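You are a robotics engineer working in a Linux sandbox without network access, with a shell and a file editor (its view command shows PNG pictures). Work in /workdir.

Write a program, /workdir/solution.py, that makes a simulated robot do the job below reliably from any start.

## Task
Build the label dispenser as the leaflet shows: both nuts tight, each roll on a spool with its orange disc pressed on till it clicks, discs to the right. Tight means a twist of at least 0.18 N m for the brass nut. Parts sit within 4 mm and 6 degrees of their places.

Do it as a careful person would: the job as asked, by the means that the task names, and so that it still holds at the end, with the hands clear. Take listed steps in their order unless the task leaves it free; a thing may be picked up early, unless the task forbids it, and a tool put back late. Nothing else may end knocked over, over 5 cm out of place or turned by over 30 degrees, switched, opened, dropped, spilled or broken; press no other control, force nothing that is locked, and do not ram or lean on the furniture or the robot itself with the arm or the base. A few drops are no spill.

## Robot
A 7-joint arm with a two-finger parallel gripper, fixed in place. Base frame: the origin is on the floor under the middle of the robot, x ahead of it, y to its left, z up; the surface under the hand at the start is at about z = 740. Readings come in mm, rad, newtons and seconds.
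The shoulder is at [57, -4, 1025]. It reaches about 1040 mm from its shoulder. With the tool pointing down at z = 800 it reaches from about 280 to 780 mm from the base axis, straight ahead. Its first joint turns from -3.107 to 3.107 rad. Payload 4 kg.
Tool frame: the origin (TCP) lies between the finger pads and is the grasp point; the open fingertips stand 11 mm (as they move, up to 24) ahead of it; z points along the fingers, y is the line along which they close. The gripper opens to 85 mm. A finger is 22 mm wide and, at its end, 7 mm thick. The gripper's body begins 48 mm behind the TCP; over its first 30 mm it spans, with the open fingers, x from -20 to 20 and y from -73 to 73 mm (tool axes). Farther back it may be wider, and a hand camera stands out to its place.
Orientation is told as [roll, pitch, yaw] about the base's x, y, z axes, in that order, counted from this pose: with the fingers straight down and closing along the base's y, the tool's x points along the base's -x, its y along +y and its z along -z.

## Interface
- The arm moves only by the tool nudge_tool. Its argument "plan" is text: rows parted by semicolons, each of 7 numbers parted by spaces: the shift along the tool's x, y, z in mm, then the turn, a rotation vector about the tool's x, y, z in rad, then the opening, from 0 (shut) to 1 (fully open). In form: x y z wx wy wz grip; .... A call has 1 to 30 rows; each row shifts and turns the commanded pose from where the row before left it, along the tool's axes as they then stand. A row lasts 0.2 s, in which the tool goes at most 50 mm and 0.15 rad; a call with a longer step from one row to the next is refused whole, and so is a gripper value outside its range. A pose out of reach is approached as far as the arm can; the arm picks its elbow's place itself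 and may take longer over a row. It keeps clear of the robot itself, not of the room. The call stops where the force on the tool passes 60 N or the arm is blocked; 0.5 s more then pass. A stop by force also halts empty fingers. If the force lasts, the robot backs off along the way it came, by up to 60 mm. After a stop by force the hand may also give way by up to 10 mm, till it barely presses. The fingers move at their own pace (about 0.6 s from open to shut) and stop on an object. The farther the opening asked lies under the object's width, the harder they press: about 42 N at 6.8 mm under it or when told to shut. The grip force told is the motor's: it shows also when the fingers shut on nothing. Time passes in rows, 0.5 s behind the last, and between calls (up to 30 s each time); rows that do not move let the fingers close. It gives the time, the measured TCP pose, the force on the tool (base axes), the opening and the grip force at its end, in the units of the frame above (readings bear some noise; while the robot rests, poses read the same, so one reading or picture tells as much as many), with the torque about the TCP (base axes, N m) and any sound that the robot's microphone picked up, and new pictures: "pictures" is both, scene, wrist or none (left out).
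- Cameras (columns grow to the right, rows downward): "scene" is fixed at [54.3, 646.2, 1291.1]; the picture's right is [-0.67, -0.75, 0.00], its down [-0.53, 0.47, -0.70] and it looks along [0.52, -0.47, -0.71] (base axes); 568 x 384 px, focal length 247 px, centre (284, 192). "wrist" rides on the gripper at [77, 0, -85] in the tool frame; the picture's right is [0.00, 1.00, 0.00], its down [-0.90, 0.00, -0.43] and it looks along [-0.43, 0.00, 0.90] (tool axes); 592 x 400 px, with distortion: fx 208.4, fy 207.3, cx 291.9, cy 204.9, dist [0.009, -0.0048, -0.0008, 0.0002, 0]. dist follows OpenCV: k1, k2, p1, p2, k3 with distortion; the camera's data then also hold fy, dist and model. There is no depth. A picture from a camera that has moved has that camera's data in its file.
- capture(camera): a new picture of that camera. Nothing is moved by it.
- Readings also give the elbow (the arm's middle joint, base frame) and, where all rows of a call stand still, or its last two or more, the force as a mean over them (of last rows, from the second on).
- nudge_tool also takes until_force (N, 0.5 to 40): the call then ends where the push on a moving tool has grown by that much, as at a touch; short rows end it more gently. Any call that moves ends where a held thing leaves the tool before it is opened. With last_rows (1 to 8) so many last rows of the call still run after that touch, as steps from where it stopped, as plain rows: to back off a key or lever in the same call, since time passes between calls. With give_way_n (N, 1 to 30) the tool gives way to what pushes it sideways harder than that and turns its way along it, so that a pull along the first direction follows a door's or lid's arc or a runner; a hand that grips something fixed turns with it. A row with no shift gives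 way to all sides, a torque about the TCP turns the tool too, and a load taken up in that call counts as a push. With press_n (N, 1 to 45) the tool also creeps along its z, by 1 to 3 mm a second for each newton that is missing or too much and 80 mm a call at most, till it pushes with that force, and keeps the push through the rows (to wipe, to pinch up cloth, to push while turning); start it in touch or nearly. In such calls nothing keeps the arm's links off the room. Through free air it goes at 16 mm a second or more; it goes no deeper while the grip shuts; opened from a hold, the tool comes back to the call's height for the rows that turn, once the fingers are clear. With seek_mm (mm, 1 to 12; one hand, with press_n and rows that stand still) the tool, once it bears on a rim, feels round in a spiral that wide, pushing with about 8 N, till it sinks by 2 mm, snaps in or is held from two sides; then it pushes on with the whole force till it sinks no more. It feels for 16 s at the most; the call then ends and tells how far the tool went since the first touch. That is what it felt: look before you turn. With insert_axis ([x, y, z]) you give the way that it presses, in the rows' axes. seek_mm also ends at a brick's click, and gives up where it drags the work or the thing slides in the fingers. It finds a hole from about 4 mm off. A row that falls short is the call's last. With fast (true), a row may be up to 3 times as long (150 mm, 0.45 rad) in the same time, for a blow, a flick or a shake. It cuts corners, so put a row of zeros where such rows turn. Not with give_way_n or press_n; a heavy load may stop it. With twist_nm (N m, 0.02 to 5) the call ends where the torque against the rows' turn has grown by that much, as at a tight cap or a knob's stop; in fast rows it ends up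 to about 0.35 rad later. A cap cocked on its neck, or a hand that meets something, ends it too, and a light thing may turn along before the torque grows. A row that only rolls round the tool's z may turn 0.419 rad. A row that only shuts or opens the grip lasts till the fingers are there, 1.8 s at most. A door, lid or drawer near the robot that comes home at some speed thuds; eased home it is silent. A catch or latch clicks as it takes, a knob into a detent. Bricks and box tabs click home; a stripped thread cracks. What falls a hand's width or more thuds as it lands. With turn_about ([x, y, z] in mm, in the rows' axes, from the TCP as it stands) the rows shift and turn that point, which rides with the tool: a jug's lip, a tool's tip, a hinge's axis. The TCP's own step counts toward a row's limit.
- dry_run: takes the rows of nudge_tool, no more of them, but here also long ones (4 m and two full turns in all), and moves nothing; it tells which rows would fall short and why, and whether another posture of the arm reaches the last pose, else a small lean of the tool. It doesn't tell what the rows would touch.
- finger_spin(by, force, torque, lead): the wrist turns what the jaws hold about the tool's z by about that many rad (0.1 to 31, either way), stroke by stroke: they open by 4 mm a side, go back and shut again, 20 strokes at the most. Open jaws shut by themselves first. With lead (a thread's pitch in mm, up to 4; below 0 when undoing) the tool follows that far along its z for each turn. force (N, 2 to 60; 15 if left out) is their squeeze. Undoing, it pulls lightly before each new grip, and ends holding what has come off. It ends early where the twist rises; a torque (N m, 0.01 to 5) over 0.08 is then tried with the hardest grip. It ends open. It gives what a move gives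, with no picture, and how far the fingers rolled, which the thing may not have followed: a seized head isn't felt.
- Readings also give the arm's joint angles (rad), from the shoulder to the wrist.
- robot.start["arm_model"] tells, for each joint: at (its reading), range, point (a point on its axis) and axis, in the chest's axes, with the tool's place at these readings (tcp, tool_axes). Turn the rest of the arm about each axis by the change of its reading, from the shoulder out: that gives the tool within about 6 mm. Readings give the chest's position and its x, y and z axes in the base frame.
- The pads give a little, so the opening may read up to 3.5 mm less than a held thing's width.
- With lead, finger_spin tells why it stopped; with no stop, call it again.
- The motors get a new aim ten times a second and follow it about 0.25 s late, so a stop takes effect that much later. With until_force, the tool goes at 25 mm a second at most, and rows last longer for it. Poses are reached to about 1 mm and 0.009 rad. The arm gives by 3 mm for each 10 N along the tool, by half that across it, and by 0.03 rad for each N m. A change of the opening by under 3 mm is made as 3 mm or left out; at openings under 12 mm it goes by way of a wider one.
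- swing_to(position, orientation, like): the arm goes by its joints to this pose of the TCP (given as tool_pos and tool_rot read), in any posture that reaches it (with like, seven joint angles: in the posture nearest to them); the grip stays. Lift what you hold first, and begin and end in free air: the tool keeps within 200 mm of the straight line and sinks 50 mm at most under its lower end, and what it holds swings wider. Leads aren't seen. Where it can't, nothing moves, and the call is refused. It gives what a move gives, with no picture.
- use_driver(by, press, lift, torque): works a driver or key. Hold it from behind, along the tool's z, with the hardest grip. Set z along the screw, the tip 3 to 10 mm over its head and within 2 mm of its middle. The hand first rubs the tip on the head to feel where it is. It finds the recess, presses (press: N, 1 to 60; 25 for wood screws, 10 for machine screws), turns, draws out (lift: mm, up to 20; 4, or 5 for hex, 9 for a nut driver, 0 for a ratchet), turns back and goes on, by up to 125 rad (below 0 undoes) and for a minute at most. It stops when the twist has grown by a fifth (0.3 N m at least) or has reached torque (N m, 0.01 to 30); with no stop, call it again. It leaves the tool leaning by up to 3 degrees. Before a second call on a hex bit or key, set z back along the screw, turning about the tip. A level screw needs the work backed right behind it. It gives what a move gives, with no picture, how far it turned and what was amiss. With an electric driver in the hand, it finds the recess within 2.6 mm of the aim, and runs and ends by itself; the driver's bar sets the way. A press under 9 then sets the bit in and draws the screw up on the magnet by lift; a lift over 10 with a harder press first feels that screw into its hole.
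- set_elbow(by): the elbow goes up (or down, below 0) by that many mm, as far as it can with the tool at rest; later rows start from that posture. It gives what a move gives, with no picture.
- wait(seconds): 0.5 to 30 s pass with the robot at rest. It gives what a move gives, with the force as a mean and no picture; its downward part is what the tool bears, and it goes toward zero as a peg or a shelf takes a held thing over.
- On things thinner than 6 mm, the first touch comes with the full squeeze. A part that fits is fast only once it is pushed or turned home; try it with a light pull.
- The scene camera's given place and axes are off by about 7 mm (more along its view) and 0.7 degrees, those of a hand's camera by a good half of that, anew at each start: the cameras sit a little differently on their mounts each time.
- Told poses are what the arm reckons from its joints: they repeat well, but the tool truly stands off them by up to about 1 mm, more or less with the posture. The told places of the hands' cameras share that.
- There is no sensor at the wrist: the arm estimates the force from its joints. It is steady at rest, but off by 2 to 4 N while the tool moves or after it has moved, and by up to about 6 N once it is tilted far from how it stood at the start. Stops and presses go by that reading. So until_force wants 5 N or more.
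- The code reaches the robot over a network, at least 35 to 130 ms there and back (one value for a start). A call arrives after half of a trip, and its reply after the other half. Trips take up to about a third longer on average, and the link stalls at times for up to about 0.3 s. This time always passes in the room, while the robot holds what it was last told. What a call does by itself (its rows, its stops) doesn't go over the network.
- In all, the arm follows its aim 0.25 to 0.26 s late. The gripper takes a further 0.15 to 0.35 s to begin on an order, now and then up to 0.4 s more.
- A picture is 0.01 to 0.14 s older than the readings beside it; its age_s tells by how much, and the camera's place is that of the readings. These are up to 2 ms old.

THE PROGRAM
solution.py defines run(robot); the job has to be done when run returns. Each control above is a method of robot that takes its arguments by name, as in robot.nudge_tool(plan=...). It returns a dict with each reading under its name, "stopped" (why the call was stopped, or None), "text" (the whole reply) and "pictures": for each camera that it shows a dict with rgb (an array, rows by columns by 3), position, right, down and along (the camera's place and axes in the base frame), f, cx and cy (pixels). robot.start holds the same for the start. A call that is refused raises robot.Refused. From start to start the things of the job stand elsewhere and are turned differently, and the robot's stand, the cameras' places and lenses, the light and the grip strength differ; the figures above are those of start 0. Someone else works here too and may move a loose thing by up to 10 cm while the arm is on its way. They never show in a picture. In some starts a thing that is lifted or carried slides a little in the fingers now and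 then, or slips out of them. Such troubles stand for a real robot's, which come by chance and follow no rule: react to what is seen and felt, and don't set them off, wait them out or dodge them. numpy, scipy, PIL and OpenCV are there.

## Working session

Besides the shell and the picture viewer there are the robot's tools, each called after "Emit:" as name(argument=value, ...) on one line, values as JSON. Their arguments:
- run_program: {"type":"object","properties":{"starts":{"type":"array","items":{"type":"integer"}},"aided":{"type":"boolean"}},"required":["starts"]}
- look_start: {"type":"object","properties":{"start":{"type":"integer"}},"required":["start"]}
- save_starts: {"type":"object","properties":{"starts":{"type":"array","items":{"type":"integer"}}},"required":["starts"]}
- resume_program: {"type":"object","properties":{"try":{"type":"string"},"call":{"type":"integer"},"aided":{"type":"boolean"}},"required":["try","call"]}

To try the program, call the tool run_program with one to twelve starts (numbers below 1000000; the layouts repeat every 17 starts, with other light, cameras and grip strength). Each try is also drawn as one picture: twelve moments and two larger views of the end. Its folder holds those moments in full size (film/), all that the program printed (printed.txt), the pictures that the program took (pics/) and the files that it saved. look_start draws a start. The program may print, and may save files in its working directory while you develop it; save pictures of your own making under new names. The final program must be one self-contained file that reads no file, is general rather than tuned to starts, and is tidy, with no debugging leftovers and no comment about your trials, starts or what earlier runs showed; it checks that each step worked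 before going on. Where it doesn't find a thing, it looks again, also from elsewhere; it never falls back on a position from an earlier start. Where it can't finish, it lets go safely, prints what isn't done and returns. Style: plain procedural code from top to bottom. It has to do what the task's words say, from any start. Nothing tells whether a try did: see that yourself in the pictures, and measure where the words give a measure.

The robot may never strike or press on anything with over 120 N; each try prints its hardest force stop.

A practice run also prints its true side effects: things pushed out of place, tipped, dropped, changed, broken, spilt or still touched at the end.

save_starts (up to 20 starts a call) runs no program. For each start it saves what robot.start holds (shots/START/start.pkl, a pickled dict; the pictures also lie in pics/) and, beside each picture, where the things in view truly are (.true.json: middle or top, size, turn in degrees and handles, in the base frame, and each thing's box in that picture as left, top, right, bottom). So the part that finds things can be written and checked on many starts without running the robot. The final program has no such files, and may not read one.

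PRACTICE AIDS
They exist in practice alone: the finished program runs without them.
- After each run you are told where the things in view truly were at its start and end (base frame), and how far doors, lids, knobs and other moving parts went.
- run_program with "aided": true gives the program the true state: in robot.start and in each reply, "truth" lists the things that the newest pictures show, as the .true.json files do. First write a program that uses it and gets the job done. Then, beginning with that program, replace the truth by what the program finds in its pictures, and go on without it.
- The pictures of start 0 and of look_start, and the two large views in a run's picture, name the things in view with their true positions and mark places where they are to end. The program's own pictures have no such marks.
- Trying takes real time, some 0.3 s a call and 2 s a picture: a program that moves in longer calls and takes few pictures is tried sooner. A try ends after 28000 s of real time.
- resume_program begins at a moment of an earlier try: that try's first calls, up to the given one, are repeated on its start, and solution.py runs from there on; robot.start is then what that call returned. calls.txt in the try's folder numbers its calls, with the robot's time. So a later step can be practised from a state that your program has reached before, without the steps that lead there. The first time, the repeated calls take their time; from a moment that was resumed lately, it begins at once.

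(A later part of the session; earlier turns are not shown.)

Emit:
run_program(starts=[200,201,202,203,204,205,206,207,208,209,210,211])

```text
start 200: the program ran to its end; ended at 1409 s after 719 calls; force stops 0; side effects: none; picture: runs/034_start200/film.png
truly, at the start (base frame, mm): dispenser base middle [536.0, 460.0, 763.0], turned -44.0 degrees; side plate middle [275.0, 690.0, 769.0], turned -43.0 degrees; side plate middle [319.0, 672.0, 769.0], turned -35.0 degrees; side plate middle [361.0, 626.0, 769.0], turned -42.0 degrees; side plate middle [408.0, 605.0, 769.0], turned -53.0 degrees; locking bar middle [404.0, 422.0, 746.0], turned -45.0 degrees; steel rod middle [370.0, 331.0, 757.0], turned 51.0 degrees; rubber rod middle [342.0, 297.0, 757.0], turned 51.0 degrees; spool middle [570.0, 169.0, 780.0], turned -40.0 degrees; red label roll middle [729.0, 212.0, 760.0], turned 46.0 degrees; spool middle [628.0, 238.0, 780.0], turned -40.0 degrees; yellow label roll middle [819.0, 249.0, 760.0], turned -164.0 degrees; spool middle [808.0, 400.0, 773.0], turned 100.0 degrees; blue label roll middle [682.0, 121.0, 760.0], turned 28.0 degrees; brass nut middle [102.0, 517.0, 747.0], turned 135.0 degrees; brass nut middle [171.0, 437.0, 747.0], turned -3.0 degrees
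truly, at the end (base frame, mm): dispenser base middle [536.0, 460.0, 763.0], turned -44.0 degrees; side plate middle [461.0, 532.0, 777.0], turned -44.0 degrees; side plate middle [511.0, 485.0, 777.0], turned -43.0 degrees; side plate middle [561.0, 436.0, 777.0], turned -44.0 degrees; side plate middle [611.0, 389.0, 777.0], turned -44.0 degrees; locking bar middle [580.0, 506.0, 768.0], turned -43.0 degrees; steel rod middle [494.0, 416.0, 775.0], turned 46.0 degrees; rubber rod middle [513.0, 434.0, 775.0], turned 46.0 degrees; spool middle [491.0, 511.0, 794.0], turned -133.0 degrees; red label roll middle [492.0, 510.0, 793.0], turned 46.0 degrees; spool middle [541.0, 463.0, 794.0], turned -134.0 degrees; yellow label roll middle [541.0, 462.0, 793.0], turned -133.0 degrees; spool middle [591.0, 416.0, 794.0], turned 47.0 degrees; blue label roll middle [591.0, 415.0, 793.0], turned 47.0 degrees; brass nut middle [679.0, 412.0, 781.0], turned 58.0 degrees; brass nut middle [481.0, 601.0, 781.0], turned -32.0 degrees
Trying again: the nut is no longer under the fingers.
A nut holds 0.37 N m.
A nut holds 0.30 N m.
A nut holds 0.44 N m.
The dispenser is built.

start 201: the program ran to its end; ended at 1815 s after 869 calls; force stops 0; side effects: none; picture: runs/034_start201/film.png
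truly, at the start (base frame, mm): dispenser base middle [432.0, 426.0, 763.0], turned -50.0 degrees; side plate middle [174.0, 678.0, 769.0], turned -45.0 degrees; side plate middle [222.0, 656.0, 769.0], turned -54.0 degrees; side plate middle [249.0, 604.0, 769.0], turned -52.0 degrees; side plate middle [305.0, 579.0, 769.0], turned -50.0 degrees; locking bar middle [309.0, 358.0, 746.0], turned -47.0 degrees; steel rod middle [275.0, 291.0, 757.0], turned 50.0 degrees; rubber rod middle [247.0, 258.0, 757.0], turned 50.0 degrees; spool middle [475.0, 145.0, 780.0], turned -46.0 degrees; red label roll middle [655.0, 88.0, 760.0], turned 123.0 degrees; spool middle [539.0, 208.0, 780.0], turned -46.0 degrees; yellow label roll middle [680.0, 183.0, 760.0], turned -115.0 degrees; spool middle [604.0, 270.0, 780.0], turned -46.0 degrees; blue label roll middle [547.0, 95.0, 760.0], turned -66.0 degrees; brass nut middle [26.0, 514.0, 747.0], turned 130.0 degrees; brass nut middle [86.0, 424.0, 747.0], turned 96.0 degrees
truly, at the end (base frame, mm): dispenser base middle [432.0, 427.0, 763.0], turned -49.0 degrees; side plate middle [365.0, 505.0, 777.0], turned -49.0 degrees; side plate middle [410.0, 453.0, 777.0], turned -50.0 degrees; side plate middle [455.0, 401.0, 777.0], turned -49.0 degrees; side plate middle [500.0, 349.0, 777.0], turned -50.0 degrees; locking bar middle [482.0, 469.0, 768.0], turned -49.0 degrees; steel rod middle [387.0, 386.0, 775.0], turned 41.0 degrees; rubber rod middle [406.0, 403.0, 775.0], turned 41.0 degrees; spool middle [391.0, 481.0, 794.0], turned 41.0 degrees; red label roll middle [392.0, 480.0, 793.0], turned 41.0 degrees; spool middle [437.0, 429.0, 794.0], turned -139.0 degrees; yellow label roll middle [438.0, 428.0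, 793.0], turned -139.0 degrees; spool middle [481.0, 377.0, 794.0], turned -139.0 degrees; blue label roll middle [482.0, 376.0, 793.0], turned -139.0 degrees; brass nut middle [570.0, 364.0, 781.0], turned -9.0 degrees; brass nut middle [392.0, 573.0, 781.0], turned 114.0 degrees
Trying again: the plate slipped out of the fingers.
Trying again: the plate slipped out of the fingers.
Trying again: the fingers met something at the bar.
A nut holds 0.50 N m.
A nut holds 0.42 N m.
A nut holds 0.46 N m.
Trying again: the yellow roll slipped out of the fingers.
Trying again: the yellow unit slipped out of the fingers.
The dispenser is built.

start 202: the program ran to its end; ended at 1378 s after 712 calls; force stops 0; side effects: none; picture: runs/034_start202/film.png
truly, at the start (base frame, mm): dispenser base middle [507.0, 422.0, 763.0], turned -45.0 degrees; side plate middle [229.0, 654.0, 769.0], turned -46.0 degrees; side plate middle [301.0, 645.0, 769.0], turned -48.0 degrees; side plate middle [298.0, 573.0, 769.0], turned -40.0 degrees; side plate middle [356.0, 567.0, 769.0], turned -45.0 degrees; locking bar middle [409.0, 328.0, 746.0], turned -43.0 degrees; steel rod middle [328.0, 310.0, 757.0], turned 38.0 degrees; rubber rod middle [294.0, 283.0, 757.0], turned 38.0 degrees; spool middle [537.0, 160.0, 780.0], turned -45.0 degrees; red label roll middle [614.0, 61.0, 760.0], turned -39.0 degrees; spool middle [601.0, 223.0, 780.0], turned -45.0 degrees; yellow label roll middle [760.0, 202.0, 760.0], turned 144.0 degrees; spool middle [780.0, 376.0, 773.0], turned -42.0 degrees; blue label roll middle [678.0, 143.0, 760.0], turned -46.0 degrees; brass nut middle [98.0, 495.0, 747.0], turned -142.0 degrees; brass nut middle [152.0, 389.0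, 747.0], turned 145.0 degrees
truly, at the end (base frame, mm): dispenser base middle [508.0, 422.0, 763.0], turned -45.0 degrees; side plate middle [434.0, 495.0, 777.0], turned -45.0 degrees; side plate middle [483.0, 447.0, 777.0], turned -45.0 degrees; side plate middle [532.0, 398.0, 777.0], turned -45.0 degrees; side plate middle [582.0, 350.0, 777.0], turned -45.0 degrees; locking bar middle [553.0, 468.0, 768.0], turned 135.0 degrees; steel rod middle [465.0, 378.0, 775.0], turned 45.0 degrees; rubber rod middle [484.0, 397.0, 775.0], turned 45.0 degrees; spool middle [463.0, 474.0, 794.0], turned -135.0 degrees; red label roll middle [464.0, 473.0, 793.0], turned -135.0 degrees; spool middle [512.0, 425.0, 794.0], turned -135.0 degrees; yellow label roll middle [513.0, 424.0, 793.0], turned 45.0 degrees; spool middle [561.0, 377.0, 794.0], turned -134.0 degrees; blue label roll middle [562.0, 376.0, 793.0], turned 46.0 degrees; brass nut middle [650.0, 371.0, 781.0], turned 77.0 degrees; brass nut middle [455.0, 564.0, 781.0], turned 171.0 degrees
Trying again: the arm does not reach its aim.
Trying again: the plate slipped out of the fingers.
A nut holds 0.27 N m.
A nut holds 0.46 N m.
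A nut holds 0.45 N m.
The dispenser is built.

start 203: the program ran to its end; ended at 1221 s after 644 calls; force stops 0; side effects: none; picture: runs/034_start203/film.png
truly, at the start (base frame, mm): dispenser base middle [413.0, 426.0, 763.0], turned -45.0 degrees; side plate middle [210.0, 695.0, 769.0], turned -48.0 degrees; side plate middle [236.0, 661.0, 769.0], turned -45.0 degrees; side plate middle [253.0, 613.0, 769.0], turned -40.0 degrees; side plate middle [266.0, 556.0, 769.0], turned -36.0 degrees; locking bar middle [299.0, 332.0, 746.0], turned 132.0 degrees; steel rod middle [238.0, 310.0, 757.0], turned 43.0 degrees; rubber rod middle [206.0, 279.0, 757.0], turned 43.0 degrees; spool middle [493.0, 188.0, 780.0], turned -52.0 degrees; red label roll middle [615.0, 80.0, 760.0], turned -130.0 degrees; spool middle [564.0, 243.0, 780.0], turned -52.0 degrees; yellow label roll middle [692.0, 232.0, 760.0], turned 78.0 degrees; spool middle [636.0, 298.0, 780.0], turned -52.0 degrees; blue label roll middle [520.0, -12.0, 760.0], turned 142.0 degrees; brass nut middle [6.0, 502.0, 747.0], turned 94.0 degrees; brass nut middle [71.0, 435.0, 747.0], turned 153.0 degrees
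truly, at the end (base frame, mm): dispenser base middle [413.0, 427.0, 763.0], turned -45.0 degrees; side plate middle [339.0, 500.0, 777.0], turned -45.0 degrees; side plate middle [389.0, 452.0, 777.0], turned -45.0 degrees; side plate middle [438.0, 403.0, 777.0], turned -44.0 degrees; side plate middle [487.0, 355.0, 777.0], turned -45.0 degrees; locking bar middle [458.0, 474.0, 768.0], turned 136.0 degrees; steel rod middle [369.0, 385.0, 775.0], turned 46.0 degrees; rubber rod middle [389.0, 403.0, 775.0], turned 46.0 degrees; spool middle [368.0, 478.0, 794.0], turned -134.0 degrees; red label roll middle [368.0, 478.0, 793.0], turned -134.0 degrees; spool middle [417.0, 431.0, 794.0], turned -135.0 degrees; yellow label roll middle [418.0, 431.0, 793.0], turned -135.0 degrees; spool middle [467.0, 382.0, 794.0], turned -135.0 degrees; blue label roll middle [467.0, 381.0, 793.0], turned 45.0 degrees; brass nut middle [556.0, 376.0, 781.0], turned -63.0 degrees; brass nut middle [360.0, 568.0, 781.0], turned 160.0 degrees
A nut holds 0.48 N m.
A nut holds 0.41 N m.
A nut holds 0.38 N m.
The dispenser is built.

start 204: the program ran to its end; ended at 1280 s after 673 calls; force stops 0; side effects: none; picture: runs/034_start204/film.png
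truly, at the start (base frame, mm): dispenser base middle [469.0, 405.0, 763.0], turned -45.0 degrees; side plate middle [187.0, 609.0, 769.0], turned -41.0 degrees; side plate middle [239.0, 585.0, 769.0], turned -57.0 degrees; side plate middle [288.0, 559.0, 769.0], turned -45.0 degrees; side plate middle [312.0, 528.0, 769.0], turned -52.0 degrees; locking bar middle [371.0, 298.0, 746.0], turned -36.0 degrees; steel rod middle [339.0, 210.0, 757.0], turned 41.0 degrees; rubber rod middle [306.0, 181.0, 757.0], turned 41.0 degrees; spool middle [510.0, 150.0, 780.0], turned -48.0 degrees; red label roll middle [649.0, 35.0, 760.0], turned 129.0 degrees; spool middle [576.0, 210.0, 780.0], turned -48.0 degrees; yellow label roll middle [709.0, 153.0, 760.0], turned 80.0 degrees; spool middle [643.0, 270.0, 780.0], turned -48.0 degrees; blue label roll middle [540.0, 46.0, 760.0], turned 162.0 degrees; brass nut middle [38.0, 452.0, 747.0], turned 39.0 degrees; brass nut middle [204.0, 301.0, 747.0], turned -89.0 degrees
truly, at the end (base frame, mm): dispenser base middle [469.0, 405.0, 763.0], turned -45.0 degrees; side plate middle [397.0, 478.0, 777.0], turned -46.0 degrees; side plate middle [445.0, 429.0, 777.0], turned -45.0 degrees; side plate middle [494.0, 381.0, 777.0], turned -46.0 degrees; side plate middle [542.0, 332.0, 777.0], turned -45.0 degrees; locking bar middle [515.0, 450.0, 768.0], turned 134.0 degrees; steel rod middle [426.0, 361.0, 775.0], turned 45.0 degrees; rubber rod middle [445.0, 380.0, 775.0], turned 45.0 degrees; spool middle [424.0, 456.0, 794.0], turned 45.0 degrees; red label roll middle [425.0, 455.0, 793.0], turned 44.0 degrees; spool middle [473.0, 407.0, 794.0], turned -135.0 degrees; yellow label roll middle [474.0, 407.0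, 793.0], turned 45.0 degrees; spool middle [522.0, 358.0, 794.0], turned -135.0 degrees; blue label roll middle [523.0, 358.0, 793.0], turned -135.0 degrees; brass nut middle [611.0, 352.0, 781.0], turned 6.0 degrees; brass nut middle [419.0, 547.0, 781.0], turned -80.0 degrees
Trying again: the nut slipped out of the fingers.
A nut holds 0.47 N m.
A nut holds 0.42 N m.
A nut holds 0.46 N m.
The dispenser is built.

start 205: the program ran to its end; ended at 1343 s after 685 calls; force stops 0; side effects: none; picture: runs/034_start205/film.png
truly, at the start (base frame, mm): dispenser base middle [517.0, 366.0, 763.0], turned -46.0 degrees; side plate middle [317.0, 651.0, 769.0], turned -45.0 degrees; side plate middle [327.0, 613.0, 769.0], turned -46.0 degrees; side plate middle [385.0, 601.0, 769.0], turned -49.0 degrees; side plate middle [432.0, 557.0, 769.0], turned -46.0 degrees; locking bar middle [424.0, 290.0, 746.0], turned -44.0 degrees; steel rod middle [379.0, 256.0, 757.0], turned 53.0 degrees; rubber rod middle [353.0, 221.0, 757.0], turned 53.0 degrees; spool middle [577.0, 125.0, 780.0], turned -48.0 degrees; red label roll middle [739.0, 89.0, 760.0], turned -30.0 degrees; spool middle [644.0, 186.0, 780.0], turned -48.0 degrees; yellow label roll middle [851.0, 211.0, 760.0], turned 51.0 degrees; spool middle [710.0, 247.0, 780.0], turned -48.0 degrees; blue label roll middle [668.0, 8.0, 760.0], turned 160.0 degrees; brass nut middle [114.0, 479.0, 747.0], turned 139.0 degrees; brass nut middle [205.0, 343.0, 747.0], turned -55.0 degrees
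truly, at the end (base frame, mm): dispenser base middle [517.0, 366.0, 763.0], turned -46.0 degrees; side plate middle [445.0, 440.0, 777.0], turned -46.0 degrees; side plate middle [493.0, 391.0, 777.0], turned -46.0 degrees; side plate middle [542.0, 341.0, 777.0], turned -46.0 degrees; side plate middle [589.0, 291.0, 777.0], turned -46.0 degrees; locking bar middle [563.0, 410.0, 768.0], turned 134.0 degrees; steel rod middle [473.0, 324.0, 775.0], turned 44.0 degrees; rubber rod middle [492.0, 342.0, 775.0], turned 44.0 degrees; spool middle [473.0, 418.0, 794.0], turned 45.0 degrees; red label roll middle [473.0, 418.0, 793.0], turned 45.0 degrees; spool middle [522.0, 369.0, 794.0], turned -137.0 degrees; yellow label roll middle [522.0, 368.0, 793.0], turned 44.0 degrees; spool middle [569.0, 320.0, 794.0], turned -136.0 degrees; blue label roll middle [569.0, 319.0, 793.0], turned 44.0 degrees; brass nut middle [658.0, 312.0, 781.0], turned 145.0 degrees; brass nut middle [468.0, 509.0, 781.0], turned -63.0 degrees
Trying again: the plate slipped out of the fingers.
A nut holds 0.36 N m.
A nut holds 0.27 N m.
A nut holds 0.22 N m.
The dispenser is built.

start 206: the program ran to its end; ended at 1385 s after 702 calls; force stops 0; side effects: none; picture: runs/034_start206/film.png
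truly, at the start (base frame, mm): dispenser base middle [570.0, 412.0, 763.0], turned -45.0 degrees; side plate middle [328.0, 686.0, 769.0], turned -35.0 degrees; side plate middle [349.0, 628.0, 769.0], turned -40.0 degrees; side plate middle [406.0, 601.0, 769.0], turned -42.0 degrees; side plate middle [442.0, 586.0, 769.0], turned -45.0 degrees; locking bar middle [473.0, 309.0, 746.0], turned -39.0 degrees; steel rod middle [395.0, 281.0, 757.0], turned 47.0 degrees; rubber rod middle [365.0, 248.0, 757.0], turned 47.0 degrees; spool middle [608.0, 160.0, 780.0], turned -45.0 degrees; red label roll middle [811.0, 95.0, 760.0], turned -53.0 degrees; spool middle [672.0, 223.0, 780.0], turned -45.0 degrees; yellow label roll middle [869.0, 269.0, 760.0], turned -58.0 degrees; spool middle [735.0, 287.0, 780.0], turned -45.0 degrees; blue label roll middle [685.0, -13.0, 760.0], turned -104.0 degrees; brass nut middle [198.0, 489.0, 747.0], turned -18.0 degrees; brass nut middle [204.0, 391.0, 747.0], turned 147.0 degrees
truly, at the end (base frame, mm): dispenser base middle [569.0, 411.0, 763.0], turned -46.0 degrees; side plate middle [496.0, 485.0, 777.0], turned -46.0 degrees; side plate middle [545.0, 437.0, 777.0], turned -46.0 degrees; side plate middle [592.0, 386.0, 777.0], turned -46.0 degrees; side plate middle [641.0, 337.0, 777.0], turned -46.0 degrees; locking bar middle [615.0, 456.0, 768.0], turned -46.0 degrees; steel rod middle [525.0, 369.0, 775.0], turned 44.0 degrees; rubber rod middle [544.0, 387.0, 775.0], turned 44.0 degrees; spool middle [525.0, 464.0, 794.0], turned -135.0 degrees; red label roll middle [526.0, 464.0, 793.0], turned -135.0 degrees; spool middle [573.0, 414.0, 794.0], turned -136.0 degrees; yellow label roll middle [574.0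, 413.0, 793.0], turned -136.0 degrees; spool middle [621.0, 366.0, 794.0], turned -135.0 degrees; blue label roll middle [622.0, 365.0, 793.0], turned -135.0 degrees; brass nut middle [519.0, 554.0, 781.0], turned -87.0 degrees; brass nut middle [710.0, 357.0, 781.0], turned 10.0 degrees
Trying again: the arm does not reach its aim.
Trying again: the bar slipped out of the fingers.
A nut holds 0.26 N m.
A nut holds 0.39 N m.
A nut holds 0.36 N m.
The dispenser is built.

start 207: the program ran to its end; ended at 1413 s after 732 calls; force stops 0; side effects: none; picture: runs/034_start207/film.png
truly, at the start (base frame, mm): dispenser base middle [445.0, 470.0, 763.0], turned -43.0 degrees; side plate middle [227.0, 711.0, 769.0], turned -39.0 degrees; side plate middle [240.0, 657.0, 769.0], turned -47.0 degrees; side plate middle [307.0, 644.0, 769.0], turned -44.0 degrees; side plate middle [317.0, 603.0, 769.0], turned -47.0 degrees; locking bar middle [358.0, 389.0, 746.0], turned -44.0 degrees; steel rod middle [320.0, 297.0, 757.0], turned 53.0 degrees; rubber rod middle [293.0, 262.0, 757.0], turned 53.0 degrees; spool middle [480.0, 203.0, 780.0], turned -47.0 degrees; red label roll middle [628.0, 145.0, 760.0], turned 76.0 degrees; spool middle [546.0, 264.0, 780.0], turned -47.0 degrees; yellow label roll middle [752.0, 173.0, 760.0], turned -76.0 degrees; spool middle [660.0, 299.0, 774.0], turned 91.0 degrees; blue label roll middle [523.0, 77.0, 760.0], turned -66.0 degrees; brass nut middle [68.0, 553.0, 747.0], turned -122.0 degrees; brass nut middle [141.0, 384.0, 747.0], turned -173.0 degrees
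truly, at the end (base frame, mm): dispenser base middle [445.0, 470.0, 763.0], turned -43.0 degrees; side plate middle [368.0, 540.0, 777.0], turned -43.0 degrees; side plate middle [419.0, 494.0, 777.0], turned -43.0 degrees; side plate middle [470.0, 447.0, 777.0], turned -43.0 degrees; side plate middle [521.0, 400.0, 777.0], turned -43.0 degrees; locking bar middle [489.0, 517.0, 768.0], turned -43.0 degrees; steel rod middle [402.0, 426.0, 775.0], turned 47.0 degrees; rubber rod middle [420.0, 445.0, 775.0], turned 47.0 degrees; spool middle [397.0, 520.0, 794.0], turned 48.0 degrees; red label roll middle [397.0, 519.0, 793.0], turned 48.0 degrees; spool middle [449.0, 474.0, 794.0], turned -133.0 degrees; yellow label roll middle [450.0, 473.0, 793.0], turned -132.0 degrees; spool middle [500.0, 427.0, 794.0], turned 47.0 degrees; blue label roll middle [501.0, 426.0, 793.0], turned 47.0 degrees; brass nut middle [589.0, 423.0, 781.0], turned -174.0 degrees; brass nut middle [388.0, 610.0, 781.0], turned -163.0 degrees
Trying again: the plate slipped out of the fingers.
A nut holds 0.19 N m.
A nut holds 0.24 N m.
A nut holds 0.19 N m.
The dispenser is built.

start 208: the program ran to its end; ended at 1333 s after 712 calls; force stops 0; side effects: none; picture: runs/034_start208/film.png
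truly, at the start (base frame, mm): dispenser base middle [473.0, 342.0, 763.0], turned -44.0 degrees; side plate middle [262.0, 626.0, 769.0], turned -47.0 degrees; side plate middle [285.0, 573.0, 769.0], turned -62.0 degrees; side plate middle [348.0, 561.0, 769.0], turned -45.0 degrees; side plate middle [352.0, 502.0, 769.0], turned -57.0 degrees; locking bar middle [366.0, 241.0, 746.0], turned -47.0 degrees; steel rod middle [331.0, 203.0, 757.0], turned 41.0 degrees; rubber rod middle [298.0, 174.0, 757.0], turned 41.0 degrees; spool middle [559.0, 67.0, 774.0], turned 39.0 degrees; red label roll middle [722.0, 18.0, 760.0], turned 155.0 degrees; spool middle [625.0, 131.0, 773.0], turned -67.0 degrees; yellow label roll middle [789.0, 193.0, 760.0], turned -159.0 degrees; spool middle [652.0, 236.0, 780.0], turned -44.0 degrees; blue label roll middle [602.0, -41.0, 760.0], turned -137.0 degrees; brass nut middle [95.0, 402.0, 747.0], turned 95.0 degrees; brass nut middle [170.0, 326.0, 747.0], turned -134.0 degrees
truly, at the end (base frame, mm): dispenser base middle [473.0, 342.0, 763.0], turned -44.0 degrees; side plate middle [399.0, 414.0, 777.0], turned -45.0 degrees; side plate middle [449.0, 366.0, 777.0], turned -45.0 degrees; side plate middle [498.0, 318.0, 777.0], turned -44.0 degrees; side plate middle [547.0, 270.0, 777.0], turned -44.0 degrees; locking bar middle [517.0, 388.0, 768.0], turned -44.0 degrees; steel rod middle [431.0, 298.0, 775.0], turned 46.0 degrees; rubber rod middle [448.0, 317.0, 775.0], turned 46.0 degrees; spool middle [428.0, 393.0, 794.0], turned 46.0 degrees; red label roll middle [429.0, 392.0, 793.0], turned 46.0 degrees; spool middle [477.0, 344.0, 794.0], turned -135.0 degrees; yellow label roll middle [477.0,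 344.0, 793.0], turned 45.0 degrees; spool middle [527.0, 296.0, 794.0], turned -134.0 degrees; blue label roll middle [527.0, 296.0, 793.0], turned 46.0 degrees; brass nut middle [616.0, 292.0, 781.0], turned 83.0 degrees; brass nut middle [420.0, 484.0, 781.0], turned -134.0 degrees
A nut holds 0.38 N m.
A nut holds 0.36 N m.
A nut holds 0.42 N m.
Trying again: the blue roll is no longer under the fingers.
The dispenser is built.

start 209: the program ran to its end; ended at 1328 s after 698 calls; force stops 0; side effects: none; picture: runs/034_start209/film.png
truly, at the start (base frame, mm): dispenser base middle [522.0, 472.0, 763.0], turned -39.0 degrees; side plate middle [299.0, 698.0, 769.0], turned -48.0 degrees; side plate middle [343.0, 678.0, 769.0], turned -43.0 degrees; side plate middle [361.0, 633.0, 769.0], turned -47.0 degrees; side plate middle [388.0, 603.0, 769.0], turned -47.0 degrees; locking bar middle [403.0, 373.0, 746.0], turned -41.0 degrees; steel rod middle [361.0, 337.0, 757.0], turned 49.0 degrees; rubber rod middle [332.0, 304.0, 757.0], turned 49.0 degrees; spool middle [602.0, 218.0, 780.0], turned -41.0 degrees; red label roll middle [762.0, 188.0, 760.0], turned -57.0 degrees; spool middle [660.0, 286.0, 780.0], turned -41.0 degrees; yellow label roll middle [856.0, 358.0, 760.0], turned -43.0 degrees; spool middle [719.0, 354.0, 780.0], turned -41.0 degrees; blue label roll middle [725.0, 112.0, 760.0], turned 35.0 degrees; brass nut middle [158.0, 539.0, 747.0], turned 132.0 degrees; brass nut middle [187.0, 435.0, 747.0], turned -46.0 degrees
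truly, at the end (base frame, mm): dispenser base middle [522.0, 472.0, 763.0], turned -39.0 degrees; side plate middle [442.0, 537.0, 777.0], turned -39.0 degrees; side plate middle [496.0, 493.0, 777.0], turned -39.0 degrees; side plate middle [549.0, 451.0, 777.0], turned -39.0 degrees; side plate middle [603.0, 406.0, 777.0], turned -39.0 degrees; locking bar middle [563.0, 521.0, 768.0], turned -39.0 degrees; steel rod middle [484.0, 424.0, 775.0], turned 51.0 degrees; rubber rod middle [500.0, 445.0, 775.0], turned 51.0 degrees; spool middle [473.0, 518.0, 794.0], turned -129.0 degrees; red label roll middle [473.0, 517.0, 793.0], turned -129.0 degrees; spool middle [527.0, 475.0, 794.0], turned -129.0 degrees; yellow label roll middle [528.0, 474.0, 793.0], turned -129.0 degrees; spool middle [580.0, 431.0, 794.0], turned -129.0 degrees; blue label roll middle [581.0, 431.0, 793.0], turned 51.0 degrees; brass nut middle [457.0, 608.0, 781.0], turned 56.0 degrees; brass nut middle [669.0, 435.0, 781.0], turned -160.0 degrees
A nut holds 0.25 N m.
A nut holds 0.26 N m.
A nut holds 0.30 N m.
The dispenser is built.

start 210: the program ran to its end; ended at 1323 s after 671 calls; force stops 0; side effects: none; picture: runs/034_start210/film.png
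truly, at the start (base frame, mm): dispenser base middle [381.0, 451.0, 763.0], turned -43.0 degrees; side plate middle [132.0, 703.0, 769.0], turned -36.0 degrees; side plate middle [205.0, 695.0, 769.0], turned -58.0 degrees; side plate middle [204.0, 623.0, 769.0], turned -47.0 degrees; side plate middle [231.0, 568.0, 769.0], turned -44.0 degrees; locking bar middle [298.0, 359.0, 746.0], turned -45.0 degrees; steel rod middle [260.0, 300.0, 757.0], turned 49.0 degrees; rubber rod middle [231.0, 267.0, 757.0], turned 49.0 degrees; spool middle [426.0, 206.0, 780.0], turned -46.0 degrees; red label roll middle [648.0, 136.0, 760.0], turned 141.0 degrees; spool middle [491.0, 268.0, 780.0], turned -46.0 degrees; yellow label roll middle [732.0, 355.0, 760.0], turned 100.0 degrees; spool middle [556.0, 331.0, 780.0], turned -46.0 degrees; blue label roll middle [490.0, 129.0, 760.0], turned 30.0 degrees; brass nut middle [-36.0, 536.0, 747.0], turned -56.0 degrees; brass nut middle [102.0, 411.0, 747.0], turned 15.0 degrees
truly, at the end (base frame, mm): dispenser base middle [382.0, 451.0, 763.0], turned -43.0 degrees; side plate middle [307.0, 523.0, 777.0], turned -43.0 degrees; side plate middle [357.0, 475.0, 777.0], turned -43.0 degrees; side plate middle [407.0, 427.0, 777.0], turned -43.0 degrees; side plate middle [457.0, 380.0, 777.0], turned -44.0 degrees; locking bar middle [426.0, 498.0, 768.0], turned 137.0 degrees; steel rod middle [339.0, 407.0, 775.0], turned 46.0 degrees; rubber rod middle [357.0, 426.0, 775.0], turned 47.0 degrees; spool middle [336.0, 501.0, 794.0], turned -133.0 degrees; red label roll middle [337.0, 501.0, 793.0], turned 47.0 degrees; spool middle [386.0, 454.0, 794.0], turned -134.0 degrees; yellow label roll middle [387.0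, 453.0, 793.0], turned 46.0 degrees; spool middle [436.0, 407.0, 794.0], turned -133.0 degrees; blue label roll middle [436.0, 406.0, 793.0], turned -134.0 degrees; brass nut middle [525.0, 403.0, 781.0], turned 170.0 degrees; brass nut middle [326.0, 592.0, 781.0], turned 69.0 degrees
A nut holds 0.29 N m.
A nut holds 0.31 N m.
A nut holds 0.22 N m.
Trying again: the disc is no longer under the fingers.
The dispenser is built.

start 211: the program ran to its end; ended at 1213 s after 649 calls; force stops 0; side effects: none; picture: runs/034_start211/film.png
truly, at the start (base frame, mm): dispenser base middle [550.0, 1.0, 763.0], turned -88.0 degrees; side plate middle [524.0, 338.0, 769.0], turned -89.0 degrees; side plate middle [524.0, 292.0, 769.0], turned -99.0 degrees; side plate middle [529.0, 250.0, 769.0], turned -90.0 degrees; side plate middle [537.0, 201.0, 769.0], turned -83.0 degrees; locking bar middle [403.0, 10.0, 746.0], turned -91.0 degrees; steel rod middle [330.0, 27.0, 757.0], turned -6.0 degrees; rubber rod middle [287.0, 31.0, 757.0], turned -6.0 degrees; spool middle [437.0, -214.0, 780.0], turned -87.0 degrees; red label roll middle [448.0, -327.0, 760.0], turned 163.0 degrees; spool middle [527.0, -210.0, 780.0], turned -87.0 degrees; yellow label roll middle [721.0, -183.0, 760.0], turned -94.0 degrees; spool middle [596.0, -321.0, 773.0], turned 168.0 degrees; blue label roll middle [325.0, -360.0, 760.0], turned 103.0 degrees; brass nut middle [318.0, 294.0, 747.0], turned 121.0 degrees; brass nut middle [282.0, 234.0, 747.0], turned 131.0 degrees
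truly, at the end (base frame, mm): dispenser base middle [549.0, 1.0, 763.0], turned -88.0 degrees; side plate middle [546.0, 104.0, 777.0], turned -88.0 degrees; side plate middle [549.0, 35.0, 777.0], turned -88.0 degrees; side plate middle [551.0, -33.0, 777.0], turned -88.0 degrees; side plate middle [553.0, -102.0, 777.0], turned -88.0 degrees; locking bar middle [614.0, 3.0, 768.0], turned 92.0 degrees; steel rod middle [489.0, -1.0, 775.0], turned -178.0 degrees; rubber rod middle [515.0, 0.0, 775.0], turned -178.0 degrees; spool middle [552.0, 69.0, 794.0], turned 2.0 degrees; red label roll middle [551.0, 68.0, 793.0], turned -178.0 degrees; spool middle [554.0, 0.0, 794.0], turned -178.0 degrees; yellow label roll middle [554.0, -1.0, 793.0], turned -179.0 degrees; spool middle [556.0, -68.0, 794.0], turned -178.0 degrees; blue label roll middle [556.0, -69.0, 793.0], turned 2.0 degrees; brass nut middle [609.0, 139.0, 781.0], turned -132.0 degrees; brass nut middle [618.0, -134.0, 781.0], turned 93.0 degrees
A nut holds 0.19 N m.
A nut holds 0.39 N m.
A nut holds 0.28 N m.
The dispenser is built.
```

```bash
cd /workdir && cmp solution.py tmp/final_034.py && wc -l solution.py && ls runs | tail -15 && ls runs/034_start201 runs/034_start201/film && grep -n "does not reach" -B3 -A3 runs/034_start202/printed.txt runs/034_start206/printed.txt
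```

```text
1827 solution.py
033_start149
033_start150
033_start151
034_start200
034_start201
034_start202
034_start203
034_start204
034_start205
034_start206
034_start207
034_start208
034_start209
034_start210
034_start211
runs/034_start201:
calls.txt
film
film.png
pics
printed.txt
solution.py

runs/034_start201/film:
00_0s.png
01_32s.png
02_105s.png
03_157s.png
04_279s.png
05_409s.png
06_644s.png
07_891s.png
08_1098s.png
09_1289s.png
10_1614s.png
11_1815s.png
runs/034_start202/printed.txt:1:Trying again: the arm does not reach its aim.
runs/034_start202/printed.txt-2-Trying again: the plate slipped out of the fingers.
runs/034_start202/printed.txt-3-A nut holds 0.27 N m.
runs/034_start202/printed.txt-4-A nut holds 0.46 N m.
--
runs/034_start206/printed.txt:1:Trying again: the arm does not reach its aim.
runs/034_start206/printed.txt-2-Trying again: the bar slipped out of the fingers.
runs/034_start206/printed.txt-3-A nut holds 0.26 N m.
runs/034_start206/printed.txt-4-A nut holds 0.39 N m.
```

View /workdir/runs/034_start201/film.png

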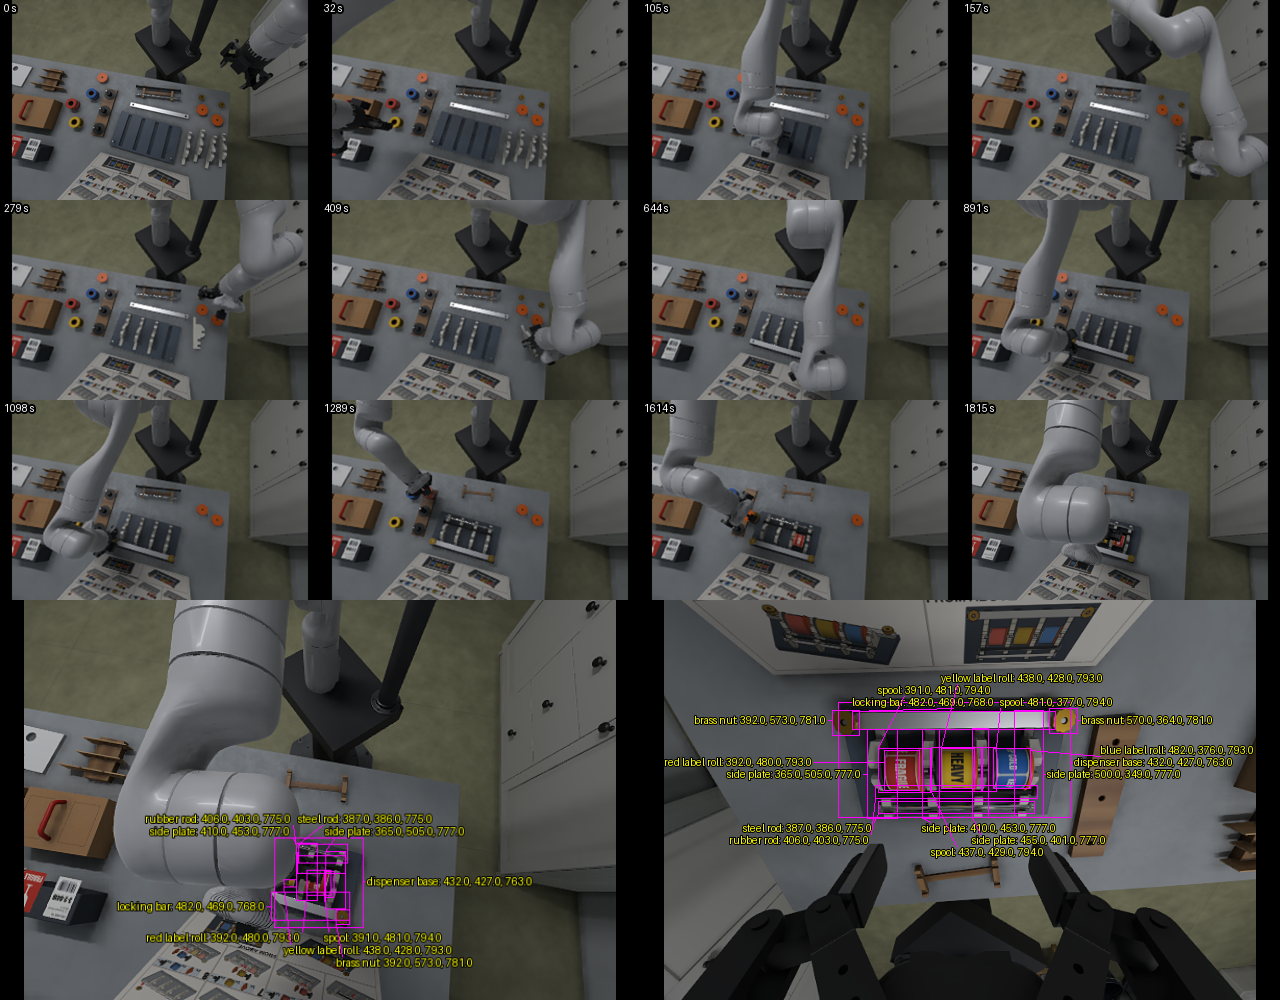

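```bash
cd /workdir && grep -n "does not reach" -B25 -A8 solution.py | head -120; head -30 runs/034_start202/calls.txt | cut -c1-220; echo; head -30 runs/034_start206/calls.txt | cut -c1-220
```

```text
597-        miss = inv(at) @ S["tool"]
598-        if S["opening"] == 0 and not S["held"]:     # what the fingers grip may pull the arm off its aim
599-            S["aim"] = at
600-        elif norm(miss[:3, 3]) < 1.2:               # the arm scatters about its aim: follow only the mean
601-            S["aim"] = at @ pose(0.3 * miss[:3, 3], 0.5 * turn_of(miss))
602-    return True
603-
604-
605-def apart(a, b):
606-    """How far two poses are apart, with a turn counted at 100 mm."""
607-    return max(norm(a[:3, 3] - b[:3, 3]), 100 * norm(turn_of(inv(a) @ b)))
608-
609-
610-def off(T):
611-    return apart(T, S["aim"])
612-
613-
614-def move(T, opening=None, within=15.0):
615-    """A straight move through free air, corrected until the tool is that near to T."""
616-    for _ in range(4):
617-        if not nudge(glide(S["aim"], T), opening) or norm(S["reply"]["force"]) > 15:
618-            raise Trouble("the arm was stopped on its way")
619-        if off(T) < within:
620-            return
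621-    if off(T) > within + 2:
622:        raise Trouble("the arm does not reach its aim")
623-
624-
625-def set_fingers(opening):
626-    nudge([S["aim"]], opening)
627-
628-
629-def cells(points):
630-    """Where points lie in the maps, which have 5 mm cells."""
1 0.0 s capture
2 4.8 s nudge_tool
3 5.7 s set_elbow
4 6.4 s nudge_tool
5 7.2 s nudge_tool
6 8.0 s nudge_tool
7 8.7 s nudge_tool
8 9.5 s nudge_tool
9 10.3 s nudge_tool
10 10.3 s capture
11 12.1 s nudge_tool
12 19.4 s swing_to
13 21.6 s nudge_tool
14 21.7 s capture
15 23.5 s nudge_tool
16 23.5 s capture
17 26.1 s nudge_tool
18 26.1 s capture
19 28.4 s nudge_tool
20 28.4 s capture
21 30.8 s nudge_tool
22 30.9 s capture
23 34.2 s nudge_tool
24 35.9 s set_elbow
25 36.0 s capture
26 41.9 s nudge_tool
27 43.5 s set_elbow
28 43.6 s capture
29 47.1 s nudge_tool
30 47.2 s capture

1 0.0 s capture
2 5.0 s nudge_tool
3 5.9 s set_elbow
4 6.6 s nudge_tool
5 7.4 s nudge_tool
6 8.1 s nudge_tool
7 8.9 s nudge_tool
8 9.6 s nudge_tool
9 10.4 s nudge_tool
10 10.4 s capture
11 12.2 s nudge_tool
12 19.5 s swing_to
13 21.9 s nudge_tool
14 21.9 s capture
15 23.6 s nudge_tool
16 23.7 s capture
17 26.8 s nudge_tool
18 26.9 s capture
19 29.8 s nudge_tool
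20 29.8 s capture
21 32.2 s nudge_tool
22 32.2 s capture
23 35.8 s nudge_tool
24 35.8 s capture
25 41.6 s nudge_tool
26 41.6 s capture
27 45.0 s nudge_tool
28 45.0 s capture
29 47.0 s nudge_tool
30 47.0 s capture
```

```bash
cd /workdir && python - <<'E'
import glob
from PIL import Image, ImageDraw
ims=[]
for s in range(200,212):
    fs=sorted(glob.glob(f'runs/034_start{s}/pics/*wrist*.png'), key=lambda p:int(p.split('/')[-1].split('_')[0]))
    print(s,len(fs),fs[-1] if fs else None)
    im=Image.open(fs[-1]).convert('RGB').crop((140,70,452,250)).resize((624,360),Image.LANCZOS)
    ImageDraw.Draw(im).text((4,4),str(s),fill=(255,255,0))
    ims.append(im)
W=Image.new('RGB',(624*3,360*4))
for i,im in enumerate(ims): W.paste(im,((i%3)*624,(i//3)*360))
W.save('tmp/ends_034.png')
E
```

```text
200 132 runs/034_start200/pics/774_wrist.png
201 193 runs/034_start201/pics/926_wrist.png
202 129 runs/034_start202/pics/762_wrist.png
203 112 runs/034_start203/pics/698_wrist.png
204 125 runs/034_start204/pics/727_wrist.png
205 127 runs/034_start205/pics/737_wrist.png
206 119 runs/034_start206/pics/753_wrist.png
207 141 runs/034_start207/pics/784_wrist.png
208 139 runs/034_start208/pics/767_wrist.png
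209 106 runs/034_start209/pics/753_wrist.png
210 122 runs/034_start210/pics/725_wrist.png
211 110 runs/034_start211/pics/702_wrist.png
```

View /workdir/tmp/ends_034.png

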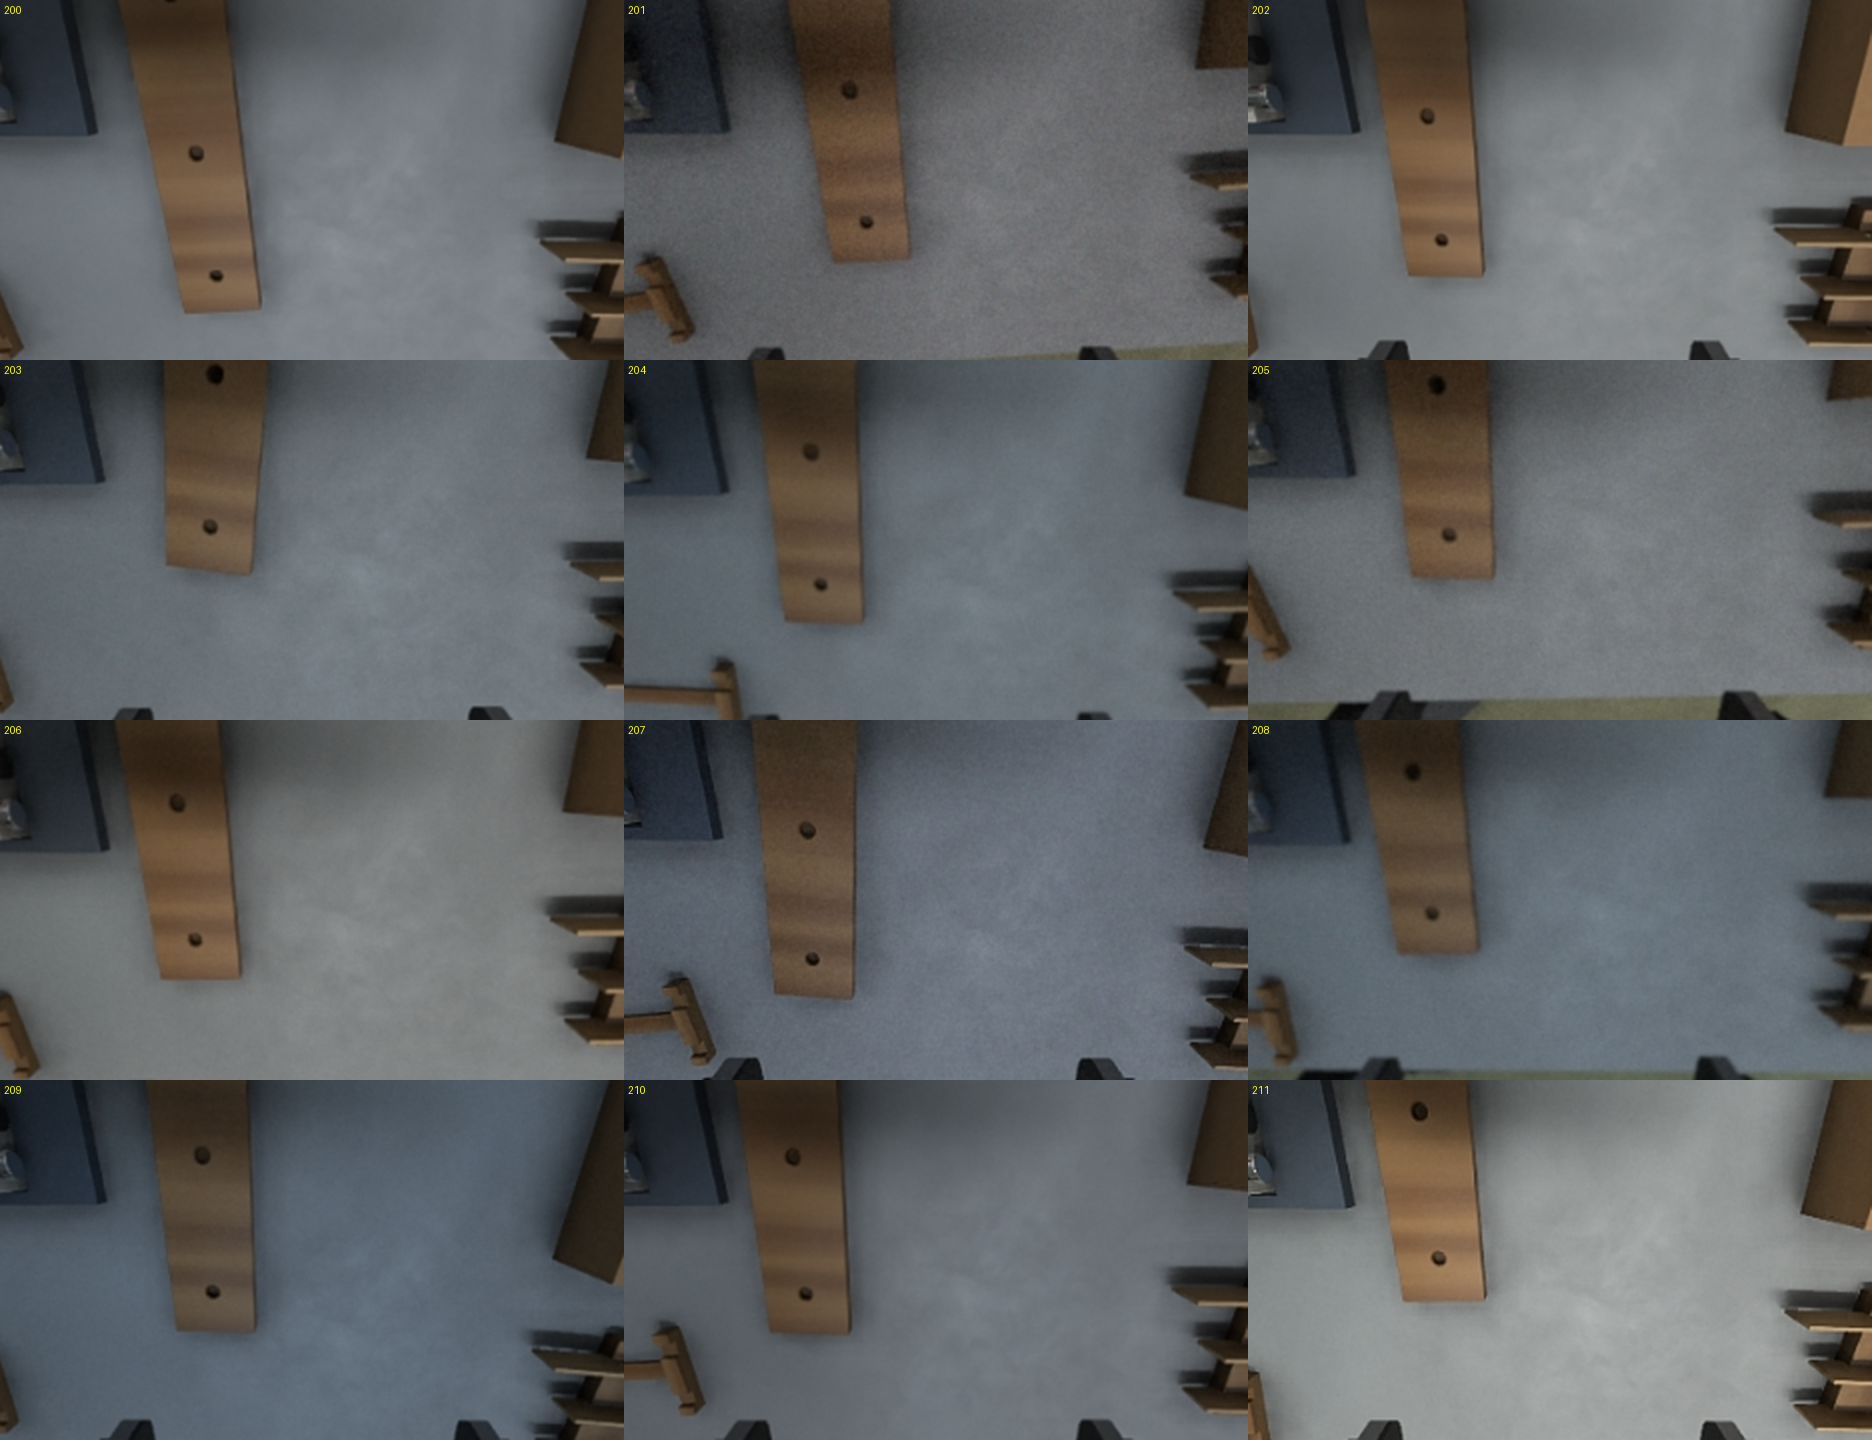

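```bash
cd /workdir && python - <<'E'
import glob
from PIL import Image, ImageDraw
fs=sorted(glob.glob(f'runs/034_start200/pics/*wrist*.png'), key=lambda p:int(p.split('/')[-1].split('_')[0]))[-6:]
W=Image.new('RGB',(592*3,400*2))
for i,f in enumerate(fs):
    im=Image.open(f).convert('RGB'); ImageDraw.Draw(im).text((4,4),f,fill=(255,255,0)); W.paste(im,((i%3)*592,(i//3)*400))
W.save('tmp/ends_034b.png')
E
tail -90 solution.py
```

```text
    B = find_base()
    views = look_over(B, STATIONS)
    S["base"] = add_part("base", calibrate(views, B))
    S["cast"] = colour_cast(views[0], S["base"]["T"])
    take_stock(views)
    for station in MORE_STATIONS:
        if missing():
            views += look_over(S["base"]["T"], [station])
            take_stock(views[-1:], views[:-1])
    if missing():
        raise Trouble("not in sight: " + ", ".join(missing()))
    S["holder"] = parts("holder")[0]
    map_ground()


def fit_plates():
    for x in SLOTS[::-1]:
        fit_part("plate", S["base"], pose((x, 0, SLOT_FLOOR)), 10, 2.5)


def fit_bar():
    fit_part("bar", S["base"], pose((0, STUD_Y, BAR_SEAT)), 23, 7)
    for plate in parts("plate"):
        plate["fixed"] = True


def fit_nuts():
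    """The first nut stops short of the bar, which would tip up at its other end; then both are tightened in turn."""
    first = fit_part("nut", S["base"], pose((-STUD_X, STUD_Y, NUT_START)), 4, 1)
    run_down(first)
    parts("bar")[0]["fixed"] = True
    second = fit_part("nut", S["base"], pose((STUD_X, STUD_Y, NUT_START)), 4, 1)
    if not S["tight"]:
        for nut in (second, first, second):
            tighten(nut)
        for nut in (second, first):
            check_down(nut)
        S["tight"] = True


def fit_rods():
    for kind, y in (("rubber rod", RUBBER_NOTCH), ("steel rod", STEEL_NOTCH)):
        fit_part(kind, S["base"], pose((0, y, 34.7)), 14, 2.5)


def fit_roll(colour, x):
    if not parts(colour + " unit"):
        load_spool(colour)
    fit_part(colour + " unit", S["base"], pose((x - 32.5, PIN_NOTCH, 54), np.pi / 2 * Y), 41, 8)
    parts("rubber rod")[0]["fixed"] = True


def check_all():
    """Sees that every part is still in its place, and leaves the hand high over the dispenser."""
    for part in inspect():
        find(part)
    for part in S["parts"]:
        if part["on"] is None and not part["fixed"]:
            raise Trouble(f"the {part['kind']} has left its place")
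    travel(viewpoint(S["base"]["T"][:3, 3], 240, heading(S["base"]["T"][:3, 1])))


# A step that is done already does nothing, so after a mishap they are all gone through again.
STEPS = [("the side plates", fit_plates), ("the locking bar", fit_bar), ("the nuts", fit_nuts), ("the rods", fit_rods),
         ("the red roll", fit_roll, "red", -69), ("the yellow roll", fit_roll, "yellow", 0),
         ("the blue roll", fit_roll, "blue", 69), ("the last check", check_all)]
MISHAPS = 14            # so many are borne before the job is given up


def run(robot):
    begin(robot)
    done = 0
    for _ in range(MISHAPS):
        try:
            if "ground" in S:
                inspect()
            else:
                survey()
            for done, (_, step, *details) in enumerate(STEPS):
                step(*details)
            print("The dispenser is built.")
            return
        except Trouble as trouble:
            print(f"Trying again: {trouble}.")
        except (Unfinished, robot.Refused) as reason:
            print(f"Giving up: {reason}.")
            break
        finally:
            free_hand()
    print("Not done: " + ", ".join(step[0] for step in STEPS[done:]) + ".")
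```

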